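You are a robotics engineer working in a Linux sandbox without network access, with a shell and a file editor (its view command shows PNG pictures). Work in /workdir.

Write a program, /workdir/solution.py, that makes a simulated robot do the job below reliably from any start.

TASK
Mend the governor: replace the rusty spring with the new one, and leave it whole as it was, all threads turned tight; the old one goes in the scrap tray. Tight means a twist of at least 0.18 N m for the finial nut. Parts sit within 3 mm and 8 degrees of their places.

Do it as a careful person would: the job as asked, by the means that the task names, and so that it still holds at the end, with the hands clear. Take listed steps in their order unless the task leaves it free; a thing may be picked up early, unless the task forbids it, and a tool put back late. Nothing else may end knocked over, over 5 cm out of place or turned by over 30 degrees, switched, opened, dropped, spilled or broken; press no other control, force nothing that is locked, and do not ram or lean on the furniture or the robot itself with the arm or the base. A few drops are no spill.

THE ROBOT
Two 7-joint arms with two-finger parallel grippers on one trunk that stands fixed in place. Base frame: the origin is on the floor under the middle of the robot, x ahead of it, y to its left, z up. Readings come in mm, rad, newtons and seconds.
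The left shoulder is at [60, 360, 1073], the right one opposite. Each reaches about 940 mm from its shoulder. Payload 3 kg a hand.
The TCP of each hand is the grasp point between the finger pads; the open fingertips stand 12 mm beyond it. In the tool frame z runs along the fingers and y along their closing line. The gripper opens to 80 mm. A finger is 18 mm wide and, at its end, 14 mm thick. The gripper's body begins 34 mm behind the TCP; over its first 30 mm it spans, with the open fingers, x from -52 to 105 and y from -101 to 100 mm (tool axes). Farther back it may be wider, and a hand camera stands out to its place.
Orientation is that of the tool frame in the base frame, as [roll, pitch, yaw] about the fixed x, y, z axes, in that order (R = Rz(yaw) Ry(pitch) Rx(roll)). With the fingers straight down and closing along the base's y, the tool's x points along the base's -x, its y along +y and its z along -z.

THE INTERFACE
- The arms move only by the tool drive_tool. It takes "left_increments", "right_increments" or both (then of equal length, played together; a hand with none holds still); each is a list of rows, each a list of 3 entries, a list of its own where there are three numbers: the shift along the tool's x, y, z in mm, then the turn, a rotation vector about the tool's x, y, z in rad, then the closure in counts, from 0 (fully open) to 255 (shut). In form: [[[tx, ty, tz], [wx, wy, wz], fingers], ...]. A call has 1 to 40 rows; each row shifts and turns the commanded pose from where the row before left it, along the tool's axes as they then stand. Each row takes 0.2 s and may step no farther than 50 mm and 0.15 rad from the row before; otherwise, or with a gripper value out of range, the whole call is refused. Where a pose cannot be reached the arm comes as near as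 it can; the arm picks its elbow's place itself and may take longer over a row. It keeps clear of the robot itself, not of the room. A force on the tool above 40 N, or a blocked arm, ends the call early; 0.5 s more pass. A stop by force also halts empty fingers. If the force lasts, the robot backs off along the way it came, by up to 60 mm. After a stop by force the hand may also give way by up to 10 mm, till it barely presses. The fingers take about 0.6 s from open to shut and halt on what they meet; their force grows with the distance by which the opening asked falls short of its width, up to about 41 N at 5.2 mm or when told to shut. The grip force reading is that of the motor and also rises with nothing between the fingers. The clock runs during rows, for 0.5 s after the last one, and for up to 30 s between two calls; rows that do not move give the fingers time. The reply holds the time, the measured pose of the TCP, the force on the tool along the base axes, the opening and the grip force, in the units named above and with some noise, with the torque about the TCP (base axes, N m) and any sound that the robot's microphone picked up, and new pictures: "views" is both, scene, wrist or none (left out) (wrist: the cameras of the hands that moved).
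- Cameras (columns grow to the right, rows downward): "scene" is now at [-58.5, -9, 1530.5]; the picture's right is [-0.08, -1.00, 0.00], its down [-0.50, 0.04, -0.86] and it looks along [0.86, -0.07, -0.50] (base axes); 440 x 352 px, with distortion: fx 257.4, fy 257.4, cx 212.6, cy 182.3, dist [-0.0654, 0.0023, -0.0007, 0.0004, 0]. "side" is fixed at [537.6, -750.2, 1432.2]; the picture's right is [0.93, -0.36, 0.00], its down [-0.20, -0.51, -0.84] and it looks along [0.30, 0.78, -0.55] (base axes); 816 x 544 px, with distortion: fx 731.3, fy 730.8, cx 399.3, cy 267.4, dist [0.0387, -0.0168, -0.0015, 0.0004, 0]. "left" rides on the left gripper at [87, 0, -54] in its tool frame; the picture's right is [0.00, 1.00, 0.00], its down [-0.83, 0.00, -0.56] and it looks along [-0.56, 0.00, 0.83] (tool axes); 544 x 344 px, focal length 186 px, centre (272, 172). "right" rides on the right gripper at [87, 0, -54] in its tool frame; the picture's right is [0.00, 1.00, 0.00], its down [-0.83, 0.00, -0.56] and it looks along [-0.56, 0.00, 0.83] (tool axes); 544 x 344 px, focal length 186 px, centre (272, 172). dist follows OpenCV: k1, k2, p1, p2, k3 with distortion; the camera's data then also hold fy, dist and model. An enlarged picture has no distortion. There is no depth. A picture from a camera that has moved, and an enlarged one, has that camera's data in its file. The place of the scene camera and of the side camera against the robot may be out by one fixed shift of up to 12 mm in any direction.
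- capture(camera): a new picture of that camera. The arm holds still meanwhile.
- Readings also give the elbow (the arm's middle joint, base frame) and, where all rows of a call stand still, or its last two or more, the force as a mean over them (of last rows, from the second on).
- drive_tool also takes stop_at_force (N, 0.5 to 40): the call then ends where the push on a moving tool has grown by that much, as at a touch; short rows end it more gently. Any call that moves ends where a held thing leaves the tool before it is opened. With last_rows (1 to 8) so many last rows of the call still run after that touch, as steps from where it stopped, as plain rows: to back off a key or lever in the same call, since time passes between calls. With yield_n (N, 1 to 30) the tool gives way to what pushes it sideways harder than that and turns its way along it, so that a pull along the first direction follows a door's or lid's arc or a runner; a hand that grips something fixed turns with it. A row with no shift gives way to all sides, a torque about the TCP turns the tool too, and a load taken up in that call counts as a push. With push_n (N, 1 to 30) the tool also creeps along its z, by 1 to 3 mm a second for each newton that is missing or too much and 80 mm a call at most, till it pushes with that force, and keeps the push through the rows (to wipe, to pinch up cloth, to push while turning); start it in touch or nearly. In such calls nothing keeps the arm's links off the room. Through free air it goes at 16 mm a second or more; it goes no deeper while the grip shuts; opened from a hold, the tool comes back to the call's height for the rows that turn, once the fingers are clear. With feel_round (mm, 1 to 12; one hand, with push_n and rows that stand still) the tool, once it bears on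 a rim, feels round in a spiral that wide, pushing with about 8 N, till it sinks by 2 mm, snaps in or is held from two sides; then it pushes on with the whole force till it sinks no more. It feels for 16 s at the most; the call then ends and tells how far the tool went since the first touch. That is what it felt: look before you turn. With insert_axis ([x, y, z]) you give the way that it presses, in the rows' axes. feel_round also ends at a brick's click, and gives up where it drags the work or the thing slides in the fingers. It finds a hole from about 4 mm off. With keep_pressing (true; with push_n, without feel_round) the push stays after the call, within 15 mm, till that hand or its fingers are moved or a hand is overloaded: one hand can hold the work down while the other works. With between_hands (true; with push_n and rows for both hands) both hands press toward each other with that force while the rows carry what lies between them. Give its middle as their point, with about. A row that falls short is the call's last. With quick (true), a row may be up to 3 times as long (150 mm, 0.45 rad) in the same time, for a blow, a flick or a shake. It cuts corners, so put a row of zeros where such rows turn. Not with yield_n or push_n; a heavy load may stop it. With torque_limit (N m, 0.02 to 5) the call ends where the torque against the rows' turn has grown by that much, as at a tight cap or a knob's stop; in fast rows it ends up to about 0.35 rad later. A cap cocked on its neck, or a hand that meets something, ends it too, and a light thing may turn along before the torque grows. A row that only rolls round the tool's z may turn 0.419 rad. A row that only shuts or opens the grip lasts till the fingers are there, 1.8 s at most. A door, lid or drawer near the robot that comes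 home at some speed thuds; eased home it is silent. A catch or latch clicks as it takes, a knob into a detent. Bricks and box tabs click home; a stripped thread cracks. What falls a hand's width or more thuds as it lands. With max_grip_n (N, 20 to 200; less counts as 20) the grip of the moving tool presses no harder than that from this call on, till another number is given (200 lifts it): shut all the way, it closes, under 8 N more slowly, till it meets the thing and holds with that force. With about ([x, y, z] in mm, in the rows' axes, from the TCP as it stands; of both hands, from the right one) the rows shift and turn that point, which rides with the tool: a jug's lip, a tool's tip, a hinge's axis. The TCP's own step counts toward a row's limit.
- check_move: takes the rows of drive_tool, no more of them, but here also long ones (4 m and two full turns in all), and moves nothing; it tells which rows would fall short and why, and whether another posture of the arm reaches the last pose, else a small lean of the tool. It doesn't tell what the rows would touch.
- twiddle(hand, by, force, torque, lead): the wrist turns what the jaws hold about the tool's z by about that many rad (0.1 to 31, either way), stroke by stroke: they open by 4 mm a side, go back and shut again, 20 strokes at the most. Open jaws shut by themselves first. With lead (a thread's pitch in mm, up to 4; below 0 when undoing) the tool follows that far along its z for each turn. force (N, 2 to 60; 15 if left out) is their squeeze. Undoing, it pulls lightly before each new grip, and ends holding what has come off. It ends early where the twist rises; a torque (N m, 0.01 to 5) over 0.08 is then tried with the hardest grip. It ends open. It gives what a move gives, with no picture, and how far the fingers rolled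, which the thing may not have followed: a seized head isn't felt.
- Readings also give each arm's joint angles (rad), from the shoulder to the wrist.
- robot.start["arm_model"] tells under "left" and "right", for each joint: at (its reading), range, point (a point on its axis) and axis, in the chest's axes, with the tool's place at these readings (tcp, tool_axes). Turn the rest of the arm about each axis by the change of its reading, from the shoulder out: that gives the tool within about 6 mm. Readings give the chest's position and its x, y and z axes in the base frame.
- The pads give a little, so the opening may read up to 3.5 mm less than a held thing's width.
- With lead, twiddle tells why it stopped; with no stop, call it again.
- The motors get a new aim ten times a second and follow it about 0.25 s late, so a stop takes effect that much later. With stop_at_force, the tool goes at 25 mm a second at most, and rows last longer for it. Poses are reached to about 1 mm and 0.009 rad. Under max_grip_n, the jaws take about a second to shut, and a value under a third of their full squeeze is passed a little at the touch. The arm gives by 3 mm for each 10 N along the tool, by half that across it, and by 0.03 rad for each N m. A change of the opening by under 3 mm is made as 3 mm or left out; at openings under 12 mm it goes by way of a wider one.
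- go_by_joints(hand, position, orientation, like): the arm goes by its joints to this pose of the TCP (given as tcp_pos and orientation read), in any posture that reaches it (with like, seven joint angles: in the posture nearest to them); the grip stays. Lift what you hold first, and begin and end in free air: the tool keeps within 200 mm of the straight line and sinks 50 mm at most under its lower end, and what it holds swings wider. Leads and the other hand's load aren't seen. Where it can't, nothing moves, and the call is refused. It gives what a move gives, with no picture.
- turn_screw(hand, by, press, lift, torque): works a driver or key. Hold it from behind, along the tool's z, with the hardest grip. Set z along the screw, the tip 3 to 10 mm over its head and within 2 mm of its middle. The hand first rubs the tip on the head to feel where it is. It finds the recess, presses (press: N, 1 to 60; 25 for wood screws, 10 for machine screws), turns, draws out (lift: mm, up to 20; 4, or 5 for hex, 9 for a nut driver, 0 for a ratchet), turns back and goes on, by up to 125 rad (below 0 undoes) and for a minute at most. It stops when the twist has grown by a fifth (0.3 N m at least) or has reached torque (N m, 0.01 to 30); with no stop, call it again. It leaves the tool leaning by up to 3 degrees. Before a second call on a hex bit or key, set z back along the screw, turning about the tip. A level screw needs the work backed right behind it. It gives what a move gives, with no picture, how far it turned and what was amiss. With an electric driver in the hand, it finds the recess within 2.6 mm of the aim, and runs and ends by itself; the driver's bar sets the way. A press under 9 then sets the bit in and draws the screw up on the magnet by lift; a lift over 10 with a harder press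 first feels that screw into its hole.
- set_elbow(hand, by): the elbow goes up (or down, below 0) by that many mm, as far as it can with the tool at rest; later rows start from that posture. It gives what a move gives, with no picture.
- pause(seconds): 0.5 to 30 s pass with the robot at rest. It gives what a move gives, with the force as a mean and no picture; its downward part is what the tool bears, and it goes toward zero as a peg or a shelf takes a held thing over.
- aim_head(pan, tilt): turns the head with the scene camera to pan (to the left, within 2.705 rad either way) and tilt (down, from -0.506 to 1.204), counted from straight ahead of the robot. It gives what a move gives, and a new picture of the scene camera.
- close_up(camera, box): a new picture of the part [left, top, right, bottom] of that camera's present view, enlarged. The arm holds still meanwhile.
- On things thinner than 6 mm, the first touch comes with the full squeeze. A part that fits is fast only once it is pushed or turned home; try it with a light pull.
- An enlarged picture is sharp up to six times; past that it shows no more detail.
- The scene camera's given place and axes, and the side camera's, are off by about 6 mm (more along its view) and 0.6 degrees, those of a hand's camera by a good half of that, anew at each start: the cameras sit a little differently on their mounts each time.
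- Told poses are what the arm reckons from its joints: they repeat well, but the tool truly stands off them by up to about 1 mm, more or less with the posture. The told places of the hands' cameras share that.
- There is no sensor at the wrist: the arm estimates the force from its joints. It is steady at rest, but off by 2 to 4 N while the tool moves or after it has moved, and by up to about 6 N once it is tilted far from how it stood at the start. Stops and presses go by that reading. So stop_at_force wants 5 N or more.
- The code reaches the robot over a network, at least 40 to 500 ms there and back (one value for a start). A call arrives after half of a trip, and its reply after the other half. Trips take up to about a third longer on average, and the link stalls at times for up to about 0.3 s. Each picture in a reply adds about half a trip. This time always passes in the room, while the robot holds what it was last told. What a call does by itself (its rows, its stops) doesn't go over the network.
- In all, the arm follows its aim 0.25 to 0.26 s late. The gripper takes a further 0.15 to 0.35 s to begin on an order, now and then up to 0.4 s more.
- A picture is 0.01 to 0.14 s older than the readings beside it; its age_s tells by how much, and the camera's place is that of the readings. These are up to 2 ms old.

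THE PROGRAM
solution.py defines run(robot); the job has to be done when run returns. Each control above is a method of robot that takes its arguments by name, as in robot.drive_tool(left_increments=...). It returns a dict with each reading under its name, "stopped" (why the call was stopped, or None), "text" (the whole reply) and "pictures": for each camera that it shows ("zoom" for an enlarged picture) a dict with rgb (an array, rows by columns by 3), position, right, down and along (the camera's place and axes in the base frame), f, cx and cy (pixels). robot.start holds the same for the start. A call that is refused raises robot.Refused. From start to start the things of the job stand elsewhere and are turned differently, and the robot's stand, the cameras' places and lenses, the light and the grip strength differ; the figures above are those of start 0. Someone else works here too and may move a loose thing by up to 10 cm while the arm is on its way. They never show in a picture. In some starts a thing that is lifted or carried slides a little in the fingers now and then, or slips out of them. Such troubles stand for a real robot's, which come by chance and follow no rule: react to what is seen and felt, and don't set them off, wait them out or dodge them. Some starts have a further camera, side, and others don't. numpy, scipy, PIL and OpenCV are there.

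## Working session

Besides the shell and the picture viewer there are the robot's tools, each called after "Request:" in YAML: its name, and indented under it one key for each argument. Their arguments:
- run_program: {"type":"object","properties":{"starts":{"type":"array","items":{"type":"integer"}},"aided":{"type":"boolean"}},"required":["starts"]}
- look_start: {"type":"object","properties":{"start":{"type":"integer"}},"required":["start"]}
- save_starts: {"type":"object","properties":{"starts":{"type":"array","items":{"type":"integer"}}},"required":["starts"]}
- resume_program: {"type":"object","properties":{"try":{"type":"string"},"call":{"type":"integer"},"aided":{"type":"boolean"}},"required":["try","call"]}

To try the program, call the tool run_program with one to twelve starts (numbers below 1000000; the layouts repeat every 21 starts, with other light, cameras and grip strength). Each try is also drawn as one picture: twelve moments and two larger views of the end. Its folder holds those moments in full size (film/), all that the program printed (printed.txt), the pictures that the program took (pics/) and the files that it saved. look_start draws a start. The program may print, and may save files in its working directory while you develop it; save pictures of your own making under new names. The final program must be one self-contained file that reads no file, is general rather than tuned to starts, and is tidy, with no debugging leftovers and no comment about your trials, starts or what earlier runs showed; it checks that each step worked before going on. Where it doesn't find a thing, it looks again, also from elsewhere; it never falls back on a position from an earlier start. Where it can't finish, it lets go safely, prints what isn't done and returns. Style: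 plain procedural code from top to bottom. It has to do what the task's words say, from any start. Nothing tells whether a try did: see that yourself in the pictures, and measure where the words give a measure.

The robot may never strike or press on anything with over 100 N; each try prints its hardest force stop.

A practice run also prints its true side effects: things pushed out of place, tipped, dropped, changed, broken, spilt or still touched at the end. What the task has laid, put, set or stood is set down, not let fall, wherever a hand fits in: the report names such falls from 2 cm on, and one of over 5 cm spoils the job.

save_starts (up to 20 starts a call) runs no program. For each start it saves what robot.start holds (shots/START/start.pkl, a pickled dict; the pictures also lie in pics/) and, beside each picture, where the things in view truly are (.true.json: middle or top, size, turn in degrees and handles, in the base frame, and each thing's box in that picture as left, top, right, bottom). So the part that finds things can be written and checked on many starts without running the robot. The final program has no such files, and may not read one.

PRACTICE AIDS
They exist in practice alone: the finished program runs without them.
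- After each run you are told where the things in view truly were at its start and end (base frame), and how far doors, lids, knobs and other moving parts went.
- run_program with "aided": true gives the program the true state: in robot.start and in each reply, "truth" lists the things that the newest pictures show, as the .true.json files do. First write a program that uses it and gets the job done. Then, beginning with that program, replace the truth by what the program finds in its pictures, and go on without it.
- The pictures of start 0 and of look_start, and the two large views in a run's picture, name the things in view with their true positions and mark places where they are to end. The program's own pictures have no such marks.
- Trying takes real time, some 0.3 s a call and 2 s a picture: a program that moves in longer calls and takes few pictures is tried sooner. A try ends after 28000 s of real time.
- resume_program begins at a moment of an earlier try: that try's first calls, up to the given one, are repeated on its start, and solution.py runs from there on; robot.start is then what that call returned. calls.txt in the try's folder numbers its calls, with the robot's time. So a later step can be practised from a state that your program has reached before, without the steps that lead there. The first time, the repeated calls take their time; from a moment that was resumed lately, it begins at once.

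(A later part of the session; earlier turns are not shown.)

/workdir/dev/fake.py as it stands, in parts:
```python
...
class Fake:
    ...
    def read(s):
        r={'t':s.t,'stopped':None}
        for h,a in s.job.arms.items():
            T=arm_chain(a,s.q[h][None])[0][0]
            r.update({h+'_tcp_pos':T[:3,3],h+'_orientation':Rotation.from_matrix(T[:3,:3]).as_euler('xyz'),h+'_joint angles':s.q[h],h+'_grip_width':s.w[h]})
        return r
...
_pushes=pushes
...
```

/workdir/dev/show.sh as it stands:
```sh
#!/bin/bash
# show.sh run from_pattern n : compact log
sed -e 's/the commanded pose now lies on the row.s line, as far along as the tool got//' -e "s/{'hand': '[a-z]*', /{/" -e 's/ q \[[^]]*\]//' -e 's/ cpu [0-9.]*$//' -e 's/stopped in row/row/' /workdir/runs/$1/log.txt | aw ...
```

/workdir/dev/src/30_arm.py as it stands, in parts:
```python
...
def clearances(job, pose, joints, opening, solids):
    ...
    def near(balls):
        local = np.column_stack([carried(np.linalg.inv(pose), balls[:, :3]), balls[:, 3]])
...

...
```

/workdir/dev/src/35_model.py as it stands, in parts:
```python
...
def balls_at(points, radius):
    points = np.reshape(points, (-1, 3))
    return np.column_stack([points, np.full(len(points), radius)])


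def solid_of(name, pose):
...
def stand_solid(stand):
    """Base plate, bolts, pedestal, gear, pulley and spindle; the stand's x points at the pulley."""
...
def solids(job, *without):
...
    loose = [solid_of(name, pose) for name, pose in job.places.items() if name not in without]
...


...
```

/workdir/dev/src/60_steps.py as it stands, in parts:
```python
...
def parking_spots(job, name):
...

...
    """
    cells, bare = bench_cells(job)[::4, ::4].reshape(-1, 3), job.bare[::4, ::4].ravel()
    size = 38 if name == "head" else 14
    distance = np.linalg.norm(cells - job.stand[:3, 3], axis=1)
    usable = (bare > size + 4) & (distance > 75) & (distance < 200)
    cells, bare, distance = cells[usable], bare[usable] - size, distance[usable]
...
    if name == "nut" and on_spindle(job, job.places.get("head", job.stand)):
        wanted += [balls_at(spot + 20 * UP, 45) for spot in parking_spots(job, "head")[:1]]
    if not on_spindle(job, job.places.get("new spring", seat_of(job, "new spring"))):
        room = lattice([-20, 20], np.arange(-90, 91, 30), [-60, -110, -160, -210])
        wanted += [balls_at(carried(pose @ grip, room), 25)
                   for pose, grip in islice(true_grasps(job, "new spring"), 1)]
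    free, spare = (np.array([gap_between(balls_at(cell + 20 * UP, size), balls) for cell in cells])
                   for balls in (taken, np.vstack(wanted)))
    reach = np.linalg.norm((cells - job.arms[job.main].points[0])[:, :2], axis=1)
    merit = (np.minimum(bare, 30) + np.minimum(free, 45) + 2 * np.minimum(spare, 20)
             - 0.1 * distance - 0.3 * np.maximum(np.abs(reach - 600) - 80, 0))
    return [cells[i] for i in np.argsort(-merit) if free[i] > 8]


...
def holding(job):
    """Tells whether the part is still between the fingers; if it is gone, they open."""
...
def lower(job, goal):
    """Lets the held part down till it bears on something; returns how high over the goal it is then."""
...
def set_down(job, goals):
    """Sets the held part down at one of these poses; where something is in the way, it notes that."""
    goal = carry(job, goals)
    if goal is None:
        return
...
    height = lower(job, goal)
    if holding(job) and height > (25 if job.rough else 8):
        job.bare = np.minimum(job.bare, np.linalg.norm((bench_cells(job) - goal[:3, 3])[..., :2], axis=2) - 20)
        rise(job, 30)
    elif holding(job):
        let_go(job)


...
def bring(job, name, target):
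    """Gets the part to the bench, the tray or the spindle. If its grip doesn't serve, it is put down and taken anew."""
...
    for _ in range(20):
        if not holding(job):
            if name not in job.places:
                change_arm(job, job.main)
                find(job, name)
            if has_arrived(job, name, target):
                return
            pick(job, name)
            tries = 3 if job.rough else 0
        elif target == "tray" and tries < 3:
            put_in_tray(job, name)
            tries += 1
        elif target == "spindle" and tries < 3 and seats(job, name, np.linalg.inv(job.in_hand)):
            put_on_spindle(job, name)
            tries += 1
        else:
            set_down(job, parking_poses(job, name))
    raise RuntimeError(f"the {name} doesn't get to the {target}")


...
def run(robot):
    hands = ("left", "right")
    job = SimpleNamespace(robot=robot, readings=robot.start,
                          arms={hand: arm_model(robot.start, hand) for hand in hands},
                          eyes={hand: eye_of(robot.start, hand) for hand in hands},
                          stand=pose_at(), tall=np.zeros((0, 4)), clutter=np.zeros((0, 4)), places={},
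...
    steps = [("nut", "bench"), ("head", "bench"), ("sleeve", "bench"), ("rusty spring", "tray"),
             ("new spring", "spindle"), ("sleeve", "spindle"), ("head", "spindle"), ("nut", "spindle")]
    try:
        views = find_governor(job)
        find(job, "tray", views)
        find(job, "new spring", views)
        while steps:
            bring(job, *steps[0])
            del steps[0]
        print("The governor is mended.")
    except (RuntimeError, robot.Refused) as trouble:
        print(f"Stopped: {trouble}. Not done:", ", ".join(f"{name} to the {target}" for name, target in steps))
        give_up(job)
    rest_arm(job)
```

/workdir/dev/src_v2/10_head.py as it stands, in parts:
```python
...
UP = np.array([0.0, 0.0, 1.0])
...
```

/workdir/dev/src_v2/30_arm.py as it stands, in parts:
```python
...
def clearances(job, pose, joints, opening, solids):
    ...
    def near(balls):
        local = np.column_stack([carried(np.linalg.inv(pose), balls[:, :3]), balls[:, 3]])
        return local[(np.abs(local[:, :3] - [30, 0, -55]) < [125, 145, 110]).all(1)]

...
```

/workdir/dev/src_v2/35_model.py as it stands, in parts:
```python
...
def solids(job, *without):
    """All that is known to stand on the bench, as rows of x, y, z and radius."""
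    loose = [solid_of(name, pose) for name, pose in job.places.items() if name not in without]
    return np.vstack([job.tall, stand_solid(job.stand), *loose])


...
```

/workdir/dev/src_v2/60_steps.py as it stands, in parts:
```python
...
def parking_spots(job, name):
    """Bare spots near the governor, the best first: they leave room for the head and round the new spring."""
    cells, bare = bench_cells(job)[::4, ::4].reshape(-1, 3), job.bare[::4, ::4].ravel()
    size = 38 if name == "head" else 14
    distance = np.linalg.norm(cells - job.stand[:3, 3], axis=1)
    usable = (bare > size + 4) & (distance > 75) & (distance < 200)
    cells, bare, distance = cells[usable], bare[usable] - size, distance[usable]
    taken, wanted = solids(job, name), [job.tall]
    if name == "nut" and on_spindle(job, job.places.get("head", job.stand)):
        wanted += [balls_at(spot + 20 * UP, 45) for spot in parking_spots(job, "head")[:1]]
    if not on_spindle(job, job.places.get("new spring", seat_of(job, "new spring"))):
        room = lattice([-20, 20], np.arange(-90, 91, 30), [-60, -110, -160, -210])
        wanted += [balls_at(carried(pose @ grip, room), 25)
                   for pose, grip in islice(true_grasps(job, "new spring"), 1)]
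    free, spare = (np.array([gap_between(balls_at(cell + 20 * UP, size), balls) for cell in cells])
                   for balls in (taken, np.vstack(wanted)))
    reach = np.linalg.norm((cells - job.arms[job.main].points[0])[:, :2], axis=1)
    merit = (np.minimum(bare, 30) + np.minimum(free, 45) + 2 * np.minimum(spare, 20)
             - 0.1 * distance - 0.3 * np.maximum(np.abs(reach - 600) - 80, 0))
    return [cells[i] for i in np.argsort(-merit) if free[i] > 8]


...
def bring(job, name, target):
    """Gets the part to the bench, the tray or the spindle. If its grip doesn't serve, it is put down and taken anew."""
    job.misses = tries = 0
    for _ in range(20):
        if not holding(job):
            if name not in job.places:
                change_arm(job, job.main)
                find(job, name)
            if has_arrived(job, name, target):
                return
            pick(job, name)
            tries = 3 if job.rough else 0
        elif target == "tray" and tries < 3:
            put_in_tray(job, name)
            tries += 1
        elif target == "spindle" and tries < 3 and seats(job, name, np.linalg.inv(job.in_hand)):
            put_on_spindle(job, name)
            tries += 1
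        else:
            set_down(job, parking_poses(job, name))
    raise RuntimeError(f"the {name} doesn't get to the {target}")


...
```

```bash
cd /workdir; python - <<'E'
import re
def sub(f, a, b):
    s=open(f).read(); assert s.count(a)==1, (f, a, s.count(a)); open(f,'w').write(s.replace(a,b))
sub('dev/src/35_model.py', '''    """All that is known to stand on the bench, as rows of x, y, z and radius."""
    loose = [solid_of(name, pose) for name, pose in job.places.items() if name not in without]
    return np.vstack([job.tall, stand_solid(job.stand), *loose])''', '''    """All that is known to stand on the bench, and the other arm's column, as rows of x, y, z and radius."""
    loose = [solid_of(name, pose) for name, pose in job.places.items() if name not in without]
    column = job.arm.points[0] * [1, -1, 1] - np.outer(np.arange(0, 301, 60), UP)
    return np.vstack([job.tall, stand_solid(job.stand), balls_at(column, 115), *loose])''')
sub('dev/src/30_arm.py', "return local[(np.abs(local[:, :3] - [30, 0, -55]) < [125, 145, 110]).all(1)]", "return local[(np.abs(local[:, :3] - [30, 0, -55]) - local[:, 3:] < [115, 135, 100]).all(1)]")
sub('dev/src/60_steps.py', '''    """Bare spots near the governor, the best first: they leave room for the head and round the new spring."""''', '''    """Bare spots near the governor, the best first.

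    They leave room for the head and round the new spring, and lie apart from those that this part has had.
    """''')
sub('dev/src/60_steps.py', "taken, wanted = solids(job, name), [job.tall]", "taken, wanted = solids(job, name), [job.tall, balls_at(job.tried_spots, 40)]")
sub('dev/src/60_steps.py', '''        return
    height = lower(job, goal)
    if holding(job) and height > (25''', '''        return
    job.tried_spots.append(goal[:3, 3])
    height = lower(job, goal)
    if holding(job) and height > (25''')
sub('dev/src/60_steps.py', "    job.misses = tries = 0\n", "    job.misses, job.tried_spots, tries = 0, [], 0\n")
sub('dev/src/60_steps.py', "                          held=None, rough=False", "                          tried_spots=[], held=None, rough=False")
E
grep -n "tried_spots" dev/src/*.py; dev/mk.sh; cat dev/off.py; sed -n 1,200p dev/fake.py
```

```text
dev/src/60_steps.py:139:    taken, wanted = solids(job, name), [job.tall, balls_at(job.tried_spots, 40)]
dev/src/60_steps.py:350:    job.tried_spots.append(goal[:3, 3])
dev/src/60_steps.py:421:    job.misses, job.tried_spots, tries = 0, [], 0
dev/src/60_steps.py:460:                          tried_spots=[], held=None, rough=False, tight=False, lost_over_spindle=False)
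import sys,pickle,time,glob; sys.path.insert(0,'dev')
for f in sorted(glob.glob('dev/src/[1-8]*.py')): exec(compile(open(f).read(),f,'exec'))
from col import truth
np.set_printoptions(precision=2,suppress=True,linewidth=200)
def alltruth(s):
    th={}
    import json
    for k in (s%21,s%21+21):
        for f in glob.glob(f'shots/{k}/pics/*.true.json'):
            for t in json.load(open(f))['things']:
                if 'centre' in t or t['name'] not in th: th[t['name']]=t
    return th
def truejob(s,hand):
    d=pickle.load(open(f'shots/{s}/start.pkl','rb')); T=alltruth(s)
    job=SimpleNamespace(arm=arm_model(d,hand),bench=740.0,hand=hand)
    n=T['finial nut']; yaw=np.radians(n['yaw'])
    job.stand=pose_at([*n['centre'][:2],740],UP*yaw)
    t=T['scrap tray']; job.tray=pose_at([*(t.get('centre') or t['top'])[:2],740],UP*np.radians(t['yaw']))
    L=T.get('leaflet'); job.tall=np.zeros((0,4))
    if L:
        P=pose_at([*L['centre'][:2],740],UP*np.radians(L['yaw']))
        g=lattice(np.arange(-210,211,20),np.linspace(0,1,15),[0]).reshape(-1,3); g=np.column_stack([g[:,0],-96+135*g[:,1],265*g[:,1]])
        job.tall=balls_at(carried(P,g),10)
    job.clutter=np.zeros((0,4))
    B=T.get('peg board')
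    if B: job.clutter=balls_at(carried(pose_at([*B['centre'][:2],740],UP*np.radians(B['yaw'])),lattice(np.arange(-21,22,7),np.arange(-105,106,7),[16])),5)
    sp=T['spring']; c=np.array(sp['centre'])
    if sp['tilt']<45: P=pose_at(c-14*UP)
    else:
        a=np.radians(sp['yaw']+90); ax=np.array([np.cos(a),np.sin(a),0]); P=pose_at(c-14*ax,leaning(ax))
    job.places={'new spring':P}
    return job,d,T
"""Kinematic stand-in for the robot: tests planning only.  usage: fake.py dumpglob [seeds] [-v]"""
exec(open('dev/off.py').read())
import copy, traceback
V='-v' in sys.argv
class Fake:
    Refused=KeyError
    def __init__(s,job,world):
        s.job=job; s.world=world; s.q={h:np.array(job.readings[h+'_joint angles']) for h in job.arms}; s.w={h:80. for h in job.arms}; s.maxy=0; s.t=0
    def read(s):
        r={'t':s.t,'stopped':None}
        for h,a in s.job.arms.items():
            T=arm_chain(a,s.q[h][None])[0][0]
            r.update({h+'_tcp_pos':T[:3,3],h+'_orientation':Rotation.from_matrix(T[:3,:3]).as_euler('xyz'),h+'_joint angles':s.q[h],h+'_grip_width':s.w[h]})
        return r
    def follow(s,h,rows):
        a=s.job.arms[h]; q=s.q[h][None]; T=arm_chain(a,q)[0][0]; room=[1]; short=False
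        for sh,tu,c in rows:
            T=T@pose_at(sh,tu); q,room=postures(a,T[None],q,8,0.0 if room[0]>0.15 else 0.7); short|=room[0]<-0.4
            if h=='right': s.maxy=min(s.maxy,arm_chain(a,q)[1][0,3,1])
        return q[0],short
    def drive_tool(s,**k):
        h='left' if 'left_increments' in k else 'right'; rows=k[h+'_increments']; s.q[h],short=s.follow(h,rows); s.t+=0.2*len(rows)+0.8
        if short: s.job.notes.append('SHORT')
        s.w[h]=80*(1-rows[-1][2]/255)
        if s.w[h]<1:
            T=arm_chain(s.job.arms[h],s.q[h][None])[0][0]
            n=s.job.held or min((n for n in s.world if n!='tray'),key=lambda n:np.linalg.norm(carried(s.world[n],UP*THINGS[n].grips[0][1])-T[:3,3])); s.w[h]=2*THINGS[n].radius
        return s.read()
    def check_move(s,**k):
        h='left' if 'left_increments' in k else 'right'; m=s.maxy; short=s.follow(h,k[h+'_increments'])[1]; s.maxy=m; return {h+' hand would fall short':short}
    def set_elbow(s,hand,by):
        a=s.job.arms[hand]; q,room=natural_postures(a,arm_chain(a,s.q[hand][None])[0]); s.q[hand]=(q[0]+s.q[hand])/2; s.q[hand]=postures(a,arm_chain(a,q)[0],s.q[hand][None],8,0)[0][0]; return s.read()
def look(job,*a): return SimpleNamespace(**vars(camera_at(job,tool_pose(job))))
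def check_grip(job): return True
def lower(job,goal): rise(job,goal[2,3]-held_pose(job)[2,3]); return 0
def turn_nut(job,sense,**k): pass
def tighten(job):
    rise(job,-THREAD); return True
def learn_eye(job,name):
    if len(two_views(job,name,middle_of(name,job.places[name]),100))<2: job.notes.append('few views')
    return True
def best_pose(name,views,guesses,*a):
    if len(views)<2: JOB.notes.append('few views')
    return guesses[0],1.0
def find(job,name,views=()):
    job.places.pop(name,None)
    if len([1 for _ in circle_over(job,job.stand[:3,3],300)])<3: job.notes.append('few circle')
    if len(two_views(job,name,middle_of(name,job.robot.world[name]),100))<2: job.notes.append('few views')
    job.places[name]=job.robot.world[name]
def confirm(job,name):
    W=job.robot.world
    if job.plot and job.plot[0]==name and not on_spindle(job,W[name]) and job.plot[2]():
        W[name]=job.plot[1](job,W[name]); job.plot=None; del job.places[name]; job.notes.append(f'moved to {middle_of(name,W[name])[:2].round()}'); return False
    return True
_let=let_go
def settle(job,name,P):
    if on_spindle(job,P): return P
    t=np.degrees(np.arccos(np.clip(P[2,2],-1,1)))
    if t>THINGS[name].lean+2: return P
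    m=middle_of(name,P); m[2]=lowest_of(name,P); return resting(name,m,np.degrees(bearing(P[:3,0])),0)
def let_go(job):
    name=job.held; P=held_pose(job); job.robot.world[name]=settle(job,name,P); t=np.degrees(np.arccos(np.clip(P[2,2],-1,1)))
    job.notes.append('~'*job.rough+name[0]+job.hand[0].upper()+('^' if on_spindle(job,P) else '_')+(f'{t:.0f}' if t>3 else ''))
    _let(job); job.just=job.robot.t
_pushes=pushes
def pushes(job,name):
    for a,b in _pushes(job,name):
        job.last_push=(b-a)[:3,3]; yield a,b
_nudge=nudge
def nudge(job,name):
    _nudge(job,name); d=job.last_push/np.linalg.norm(job.last_push); P=job.robot.world[name]; Q=P
    far=25 if name=='head' or abs(d@P[:3,2])>0.7 or P[2,2]>0.7 else 90
    for k in range(5,far+1,5):
        R=shifted(P,k*d)
        if k>25 and (gap_between(solid_of(name,R),solids(job,name))<0 or k>50 and gap_between(solid_of(name,R),job.clutter)<-3): break
        Q=R
    job.robot.world[name]=Q; job.notes.append(f'nudge{job.hand[0].upper()}{(Q-P)[:2,3].round()}')
_tr=travel
def travel(job,goal,*a):
    ok=_tr(job,goal,*a); job.fails+=not ok
    if not ok and V: print('travel failed',tool_pose(job)[:3,3],goal[:3,3]); pickle.dump(dict(job=SimpleNamespace(**{k:v for k,v in vars(job).items() if k not in('robot','plot')}),goal=goal),open(f'/tmp/fail{job.fails}.pkl','wb'))
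    return ok
STEPS=[("nut","bench"),("head","bench"),("sleeve","bench"),("rusty spring","tray"),("new spring","spindle"),("sleeve","spindle"),("head","spindle"),("nut","spindle")]
def trial(f,seed,mover=None):
    global JOB
    JOB=job=pickle.load(open(f,'rb'))['job']; rng=np.random.default_rng(seed)
    job.bare=job.bare if len(job.bare)>230 else np.pad(job.bare,20); job.lost_over_spindle=job.rough=False; job.notes=[]; job.fails=0; job.plot=None; job.just=-9
    job.robot=Fake(job,dict(job.places)); job.readings=job.robot.read()
    def move(job,P):
        for _ in range(200):
            a=rng.uniform(0,7); Q=shifted(P,rng.uniform(50,100)*np.array([np.cos(a),np.sin(a),0])); Q=shifted(Q,UP*(job.bench-lowest_of('new spring',Q)))
            i,j=np.round((middle_of('new spring',Q)-job.stand[:3,3]+390)[:2]/3).astype(int)
            if 0<=min(i,j) and max(i,j)<261 and job.bare[i,j]>20 and gap_between(solid_of('new spring',Q),solids(job,'new spring'))>8: return Q
        return P
    if seed: job.plot=('new spring',move,lambda: job.robot.t>job.just+1)
    t0=time.time(); res='ok'
    try:
        for st in STEPS: bring(job,*st)
        rest_arm(job)
    except RuntimeError as e:
        res=f'FAIL {e}'; job.plot=None; robot=job.robot; del job.robot; pickle.dump(dict(job=job),open(f"/tmp/stop_{f.split('start')[1].split('/')[0]}_{seed}.pkl",'wb')); job.robot=robot
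    return res,job,time.time()-t0
if __name__=='__main__':
    fs={}
    for f in sorted(glob.glob('runs/*/dump*ready.pkl')): fs[int(f.split('start')[1].split('/')[0])%21]=f
    sel=[int(x) for x in sys.argv[1].split(',')] if sys.argv[1]!='all' else sorted(fs)
    for s in sel:
        for seed in eval(sys.argv[2]):
            res,job,dt=trial(fs[s],seed); print(s,seed,res,' '.join(job.notes),'fails',job.fails,f'elbow {job.robot.maxy:.0f} {dt:.0f}s',flush=True)
```

```bash
cd /workdir; python - <<'E'
s=open('dev/fake.py').read()
s=s.replace("""    for a,b in _pushes(job,name):
        job.last_push=(b-a)[:3,3]; yield a,b""","""    for a,b,c in _pushes(job,name):
        job.last_push=(b-a)[:3,3]*[1,1,0]; yield a,b,c""").replace("job.notes=[]; job.fails=0;","job.notes=[]; job.tried_spots=[]; job.fails=0;")
open('dev/fake.py','w').write(s)
E
(OMP_NUM_THREADS=1 timeout 560 python dev/fake.py 11,13,5 "[0,1,2]" > /tmp/f1.txt 2>&1 &) ; OMP_NUM_THREADS=1 timeout 560 python dev/fake.py 1,2,3,6,7,10,15,17 "[0]" > /tmp/f2.txt 2>&1; sleep 20; cat /tmp/f1.txt /tmp/f2.txt
```

```text
11 0 ok nL_ hL_ sL_ rL_14 nL^ sL^ hL^ nL^ fails 0 elbow 0 18s
11 1 ok nL_ hL_ sL_ rL_14 moved to [297. -21.] nL^ sL^ hL^ nL^ fails 0 elbow 0 19s
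11 2 ok nL_ hL_ sL_ rL_14 moved to [260. -11.] few views nL^ sL^ hL^ nL^ fails 0 elbow 0 18s
13 0 ok nL_ hL_ sL_ rL_14 nL^ sL^ hL^ nL^ fails 0 elbow 0 16s
13 1 ok nL_ hL_ sL_ rL_14 moved to [435.  71.] nL^ sL^ hL^ nL^ fails 0 elbow 0 18s
13 2 ok nL_ hL_ sL_ rL_14 moved to [367.  52.] nL^ sL^ hL^ nL^ fails 0 elbow 0 18s
5 0 ok nL_ hL_ sL_ rL_14 nL^ sL^ hL^ nL^ fails 0 elbow 0 13s
5 1 ok nL_ hL_ sL_ rL_14 moved to [516.  57.] nL^ sL^ hL^ nL^ fails 0 elbow 0 15s
5 2 ok nL_ hL_ sL_ rL_14 moved to [447.  37.] nL^ sL^ hL^ nL^ fails 0 elbow 0 15s
1 0 ok nL_ hL_ sL_ rL_14 nL^ sL^ hL^ nL^ fails 0 elbow 0 15s
2 0 ok nL_ hL_ sL_ rL_14 nL^ sL^ hL^ nL^ fails 0 elbow 0 15s
3 0 ok nL_ hL_ sL_ rL_14 nR_90 nL^ sL^ hL^ nL^ fails 0 elbow -385 22s
6 0 ok nL_ hL_ sL_ rL_14 nL^ sL^ hL^ nL^ fails 0 elbow 0 15s
7 0 ok nL_ hL_ sL_ rL_14 nL_ nL^ sL^ hL^ nL^ fails 0 elbow 0 24s
10 0 ok nL_ hL_ sL_ rL_14 nL_ nL^ sL^ hL^ nL^ fails 0 elbow 0 37s
15 0 ok nL_ hL_ sL_ rL_14 nL^ sL^ hL^ nL^ fails 0 elbow 0 15s
17 0 ok nL_ hL_ sL_ rL_14 nL^ sL^ hL^ nL^ fails 0 elbow 0 16s
```

```bash
cd /workdir; dev/show.sh 042_start21 140 300 170 | grep -v "fit.* found 0.[0-4]" | cut -c1-170 | head -70; grep -h "travel failed\|nudge\|elbow out" runs/042_start1[3-6]/log.txt | cut -c1-150
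```

```text
 384.2 #140    find rusty spring
 406.3 #159        fit16 rusty spring found 1.00 mid [732.9 -16.  757.3] tilt 0.0 moved [-1.4 -2.2  2.8] | err [-0.1  1.  -0.7] true tilt 0 yaw 2.0
 406.3 #159        fit18 rusty spring found 1.00 mid [732.9 -16.1 757.3] tilt 0.8 moved [-0. -0. -0.] | err [-0.1  0.9 -0.7] true tilt 0 yaw 2.0
 406.3 #159  bring new spring spindle
 406.3 #159    pick new spring
 406.3 #159      nudge new spring
 481.6 #167      = pick held None tcp [ 861.7 -114.5  806. ] tilt 26 head 90 w 0.0
 481.6 #167    find new spring
 506.3 #186        fit19 new spring found 0.89 mid [ 871.  -196.   749.5] tilt 90.0 moved [ 1.7  0.9 -5. ] | err [ 1.   1.  -1.5] true tilt 90 yaw -87.0
 506.3 #186        fit20 new spring found 0.90 mid [ 870.8 -196.1  749.9] tilt 90.0 moved [-0.2 -0.1  0. ] | err [ 0.8  0.9 -1.1] true tilt 90 yaw -87.0
 506.3 #186        fit21 new spring found 0.88 mid [ 871.  -195.9  749.6] tilt 92.4 moved [-0.  0.  0.] | err [ 1.   1.1 -1.4] true tilt 90 yaw -87.0
 506.3 #186    pick new spring
 517.9 #191        fit22 new spring found 0.69 mid [ 871.4 -195.7  749.9] tilt 90.0 moved [0.6 0.4 0. ] | err [ 1.4  1.3 -1.1] true tilt 90 yaw -87.0
 524.5 #195      = pick held new spring tcp [ 865.  -195.8  783.9] tilt 8 head 179 w 20.9
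 524.5 #195    set_down
 524.5 #195      carry
 534.2 #200        = carry goal [ 631.6 -244.5  749.9] tcp [ 636.2 -238.1  786.4] tilt 8 head -123 w 20.9
 534.2 #200      lower
 537.2 #201          > drive_tool {'stop_at_force': 6} tcp [ 636.2 -237.5  757.7] w 20.9 F [0.1 0.8 0.3] | row 12 (right hand): touch;  
 537.2 #201        = lower 1.7
 539.8 #203    find new spring
 563.7 #222        fit23 new spring found 0.88 mid [ 641.2 -232.8  749.7] tilt 90.0 moved [-0.2  0.1 -4.8] | err [ 0.2  0.2 -1.3] true tilt 90 yaw -34.0
 563.7 #222        fit24 new spring found 0.88 mid [ 641.2 -232.8  749.9] tilt 90.0 moved [-0.  0.  0.] | err [ 0.2  0.2 -1.1] true tilt 90 yaw -34.0
 563.7 #222        fit25 new spring found 0.88 mid [ 641.2 -232.8  749.7] tilt 90.2 moved [-0. -0.  0.] | err [ 0.2  0.2 -1.3] true tilt 90 yaw -34.0
 563.7 #222    pick new spring
 567.2 #227        fit26 new spring found 1.00 mid [ 641.1 -232.6  749.9] tilt 90.0 moved [-0.1  0.1  0. ] | err [ 0.1  0.4 -1.1] true tilt 90 yaw -34.0
 573.4 #231      = pick held new spring tcp [ 637.1 -237.4  787.2] tilt 10 head -124 w 20.9
 573.4 #231    put_on_spindle new spring
 573.4 #231      carry
 579.9 #235          fit27 new spring found 0.99 mid [ 800.4 -153.9  948.7] tilt 0.9 moved [-0.7  0.9 -0.3] | err [ 0.4  0.1 -1.3] true tilt 180 yaw -40.0
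 580.8 #236        = carry goal [ 800.4 -154.9  811.1] tcp [ 796.6 -150.1  954.5] tilt 81 head -51 w 20.9
 580.8 #236      lower
 583.5 #237          > drive_tool {'stop_at_force': 6} tcp [ 796.4 -150.6  928.4] w 20.9 F [-1.8 -0.2  2.8] | row 11 (right hand): touch;  
 590.3 #238          > drive_tool {'stop_at_force': 6} tcp [ 796.6 -150.7  842.6] w 20.9 F [-2.3  0.2  0.9] | row 31 (right hand): touch;  
 592.1 #239          > drive_tool {'stop_at_force': 6} tcp [ 796.6 -150.7  830.7] w 20.9 F [-2.4  0.7  1.6] | row 6 (right hand): touch;  
 592.1 #239        = lower 0.4
 594.7 #242        fit28 new spring found 0.90 mid [ 800.7 -155.1  825.5] tilt 0.3 moved [0.2 0.1 0.5] | err [ 0.7 -0.1 -0.5] true tilt 180 yaw -41.0
 594.7 #242  bring sleeve spindle
 594.7 #242    pick sleeve
 597.7 #244        > set_elbow {'by': 16.42533659370565} tcp [ 768.7 -116.9  837.7] w 39.9 F [0.2 0.6 3.8] |  [ 298.8 -150.  1145.9]
 602.9 #249        fit29 sleeve found 1.00 mid [ 698.  -149.1  749.6] tilt 0.3 moved [-0.1  0.   0. ] | err [ 0.   0.9 -0.4] true tilt 0 yaw -120.0
 609.1 #253      = pick held sleeve tcp [ 698.1 -149.4  789.7] tilt 48 head -90 w 25.1
 609.1 #253    put_on_spindle sleeve
 609.1 #253      carry
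 613.6 #257          fit30 sleeve found 1.00 mid [ 800.1 -154.9  945.4] tilt 0.9 moved [ 0.1 -0.2  0.2] | err [ 0.1  0.1 -0.6] true tilt 1 yaw -90.0
 614.5 #258        = carry goal [ 800.4 -154.9  839.1] tcp [ 800.2 -154.2  954.9] tilt 49 head -60 w 25.1
 614.5 #258      lower
 617.5 #259          > drive_tool {'stop_at_force': 6} tcp [ 800.2 -154.4  928.6] w 25.1 F [-0.4  0.2  0. ] | row 12 (right hand): touch;  
 618.5 #260          > drive_tool {'stop_at_force': 6} tcp [ 799.9 -154.5  928.2] w 25.1 F [-0.5 -0.5 -0.3] | row 3 (right hand): touch;  
 618.5 #260        = lower 69.5
 627.2 #261        > drive_tool {'push_n': 8, 'feel_round': 4} tcp [ 799.1 -155.   859.5] w 25.1 F [-0.5  0.4  2.7] | the right tool went since the first touch: [-0.9, -0
 627.2 #261      lower
 628.3 #262          > drive_tool {'stop_at_force': 6} tcp [ 799.1 -155.   859.5] w 25.1 F [-0.7 -0.3  3.3] | row 2 (right hand): touch;  
 628.3 #262        = lower 0.8
 630.6 #265        fit31 sleeve found 0.85 mid [ 799.5 -155.1  851. ] tilt 0.6 moved [0.  0.4 1.1] | err [-0.5 -0.1  1. ] true tilt 0 yaw -91.0
 630.6 #265  bring head spindle
 630.6 #265    pick head
 638.8 #270        fit32 head found 0.95 mid [ 594.2 -150.6  759.4] tilt 111.0 moved [ 0.1  0.2 -0.2] | err [ 1.2  0.4 -6.6] true tilt 111 yaw -145.0
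 645.3 #274      = pick held head tcp [ 580.8 -131.3  786.8] tilt 31 head 124 w 23.6
 645.3 #274    put_on_spindle head
 645.3 #274      carry
 652.4 #278          fit33 head found 0.65 mid [ 800.8 -153.9  960.7] tilt 0.4 moved [ 0.1  0.1 -0.1] | err [2.8 5.1 1.7] true tilt 1 yaw 150.0
 653.3 #279        = carry goal [ 800.4 -154.9  859.1] tcp [ 797.8 -159.3  983.4] tilt 80 head 60 w 23.6
 653.3 #279      lower
 659.4 #280          > drive_tool {'stop_at_force': 6} tcp [ 798.  -159.1  910.3] w 23.6 F [-2.9  0.2  0. ] | row 27 (right hand): touch;  
 660.5 #281          > drive_tool {'stop_at_force': 6} tcp [ 797.6 -159.2  910.3] w 23.6 F [-2.6  0.5  0.2] | row 3 (right hand): touch;  
 660.5 #281        = lower 2.6
 677.6 #282        > drive_tool {'push_n': 8, 'feel_round': 4} tcp [ 798.  -159.8  910.2] w 23.6 F [-11.6   0.7   9.4] | the right tool went since the first touch: [0.7, 
 681.0 #285        fit34 head found 0.89 mid [ 800.8 -155.   886.2] tilt 0.4 moved [ 0.1  0.  -1.4] | err [2.8 5.  0.2] true tilt 0 yaw 150.0
 681.0 #285  bring nut spindle
  45.2 # 38      travel failed to [382.6 -10.7 843.6] dump 1 tcp [598.7 -38.2 923.3] tilt 0 head -30 q [ 0.24  0.58  0.46  1.71 -0.31  0.93 -2.85] w 8
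 322.6 # 64          travel failed to [635.5 220.7 783.8] dump 2 tcp [635.6 219.9 816.4] tilt 0 head 60 q [-0.11  0.56  0.34  2.05 -0.33  0.58 -1.63] 
 687.4 #295          travel failed to [749.4  94.5 989.1] dump 3 tcp [730.3 244.3 891.2] tilt 0 head 80 q [-0.03  0.62  0.23  1.67 -0.18  0.87 -1.47] 
```

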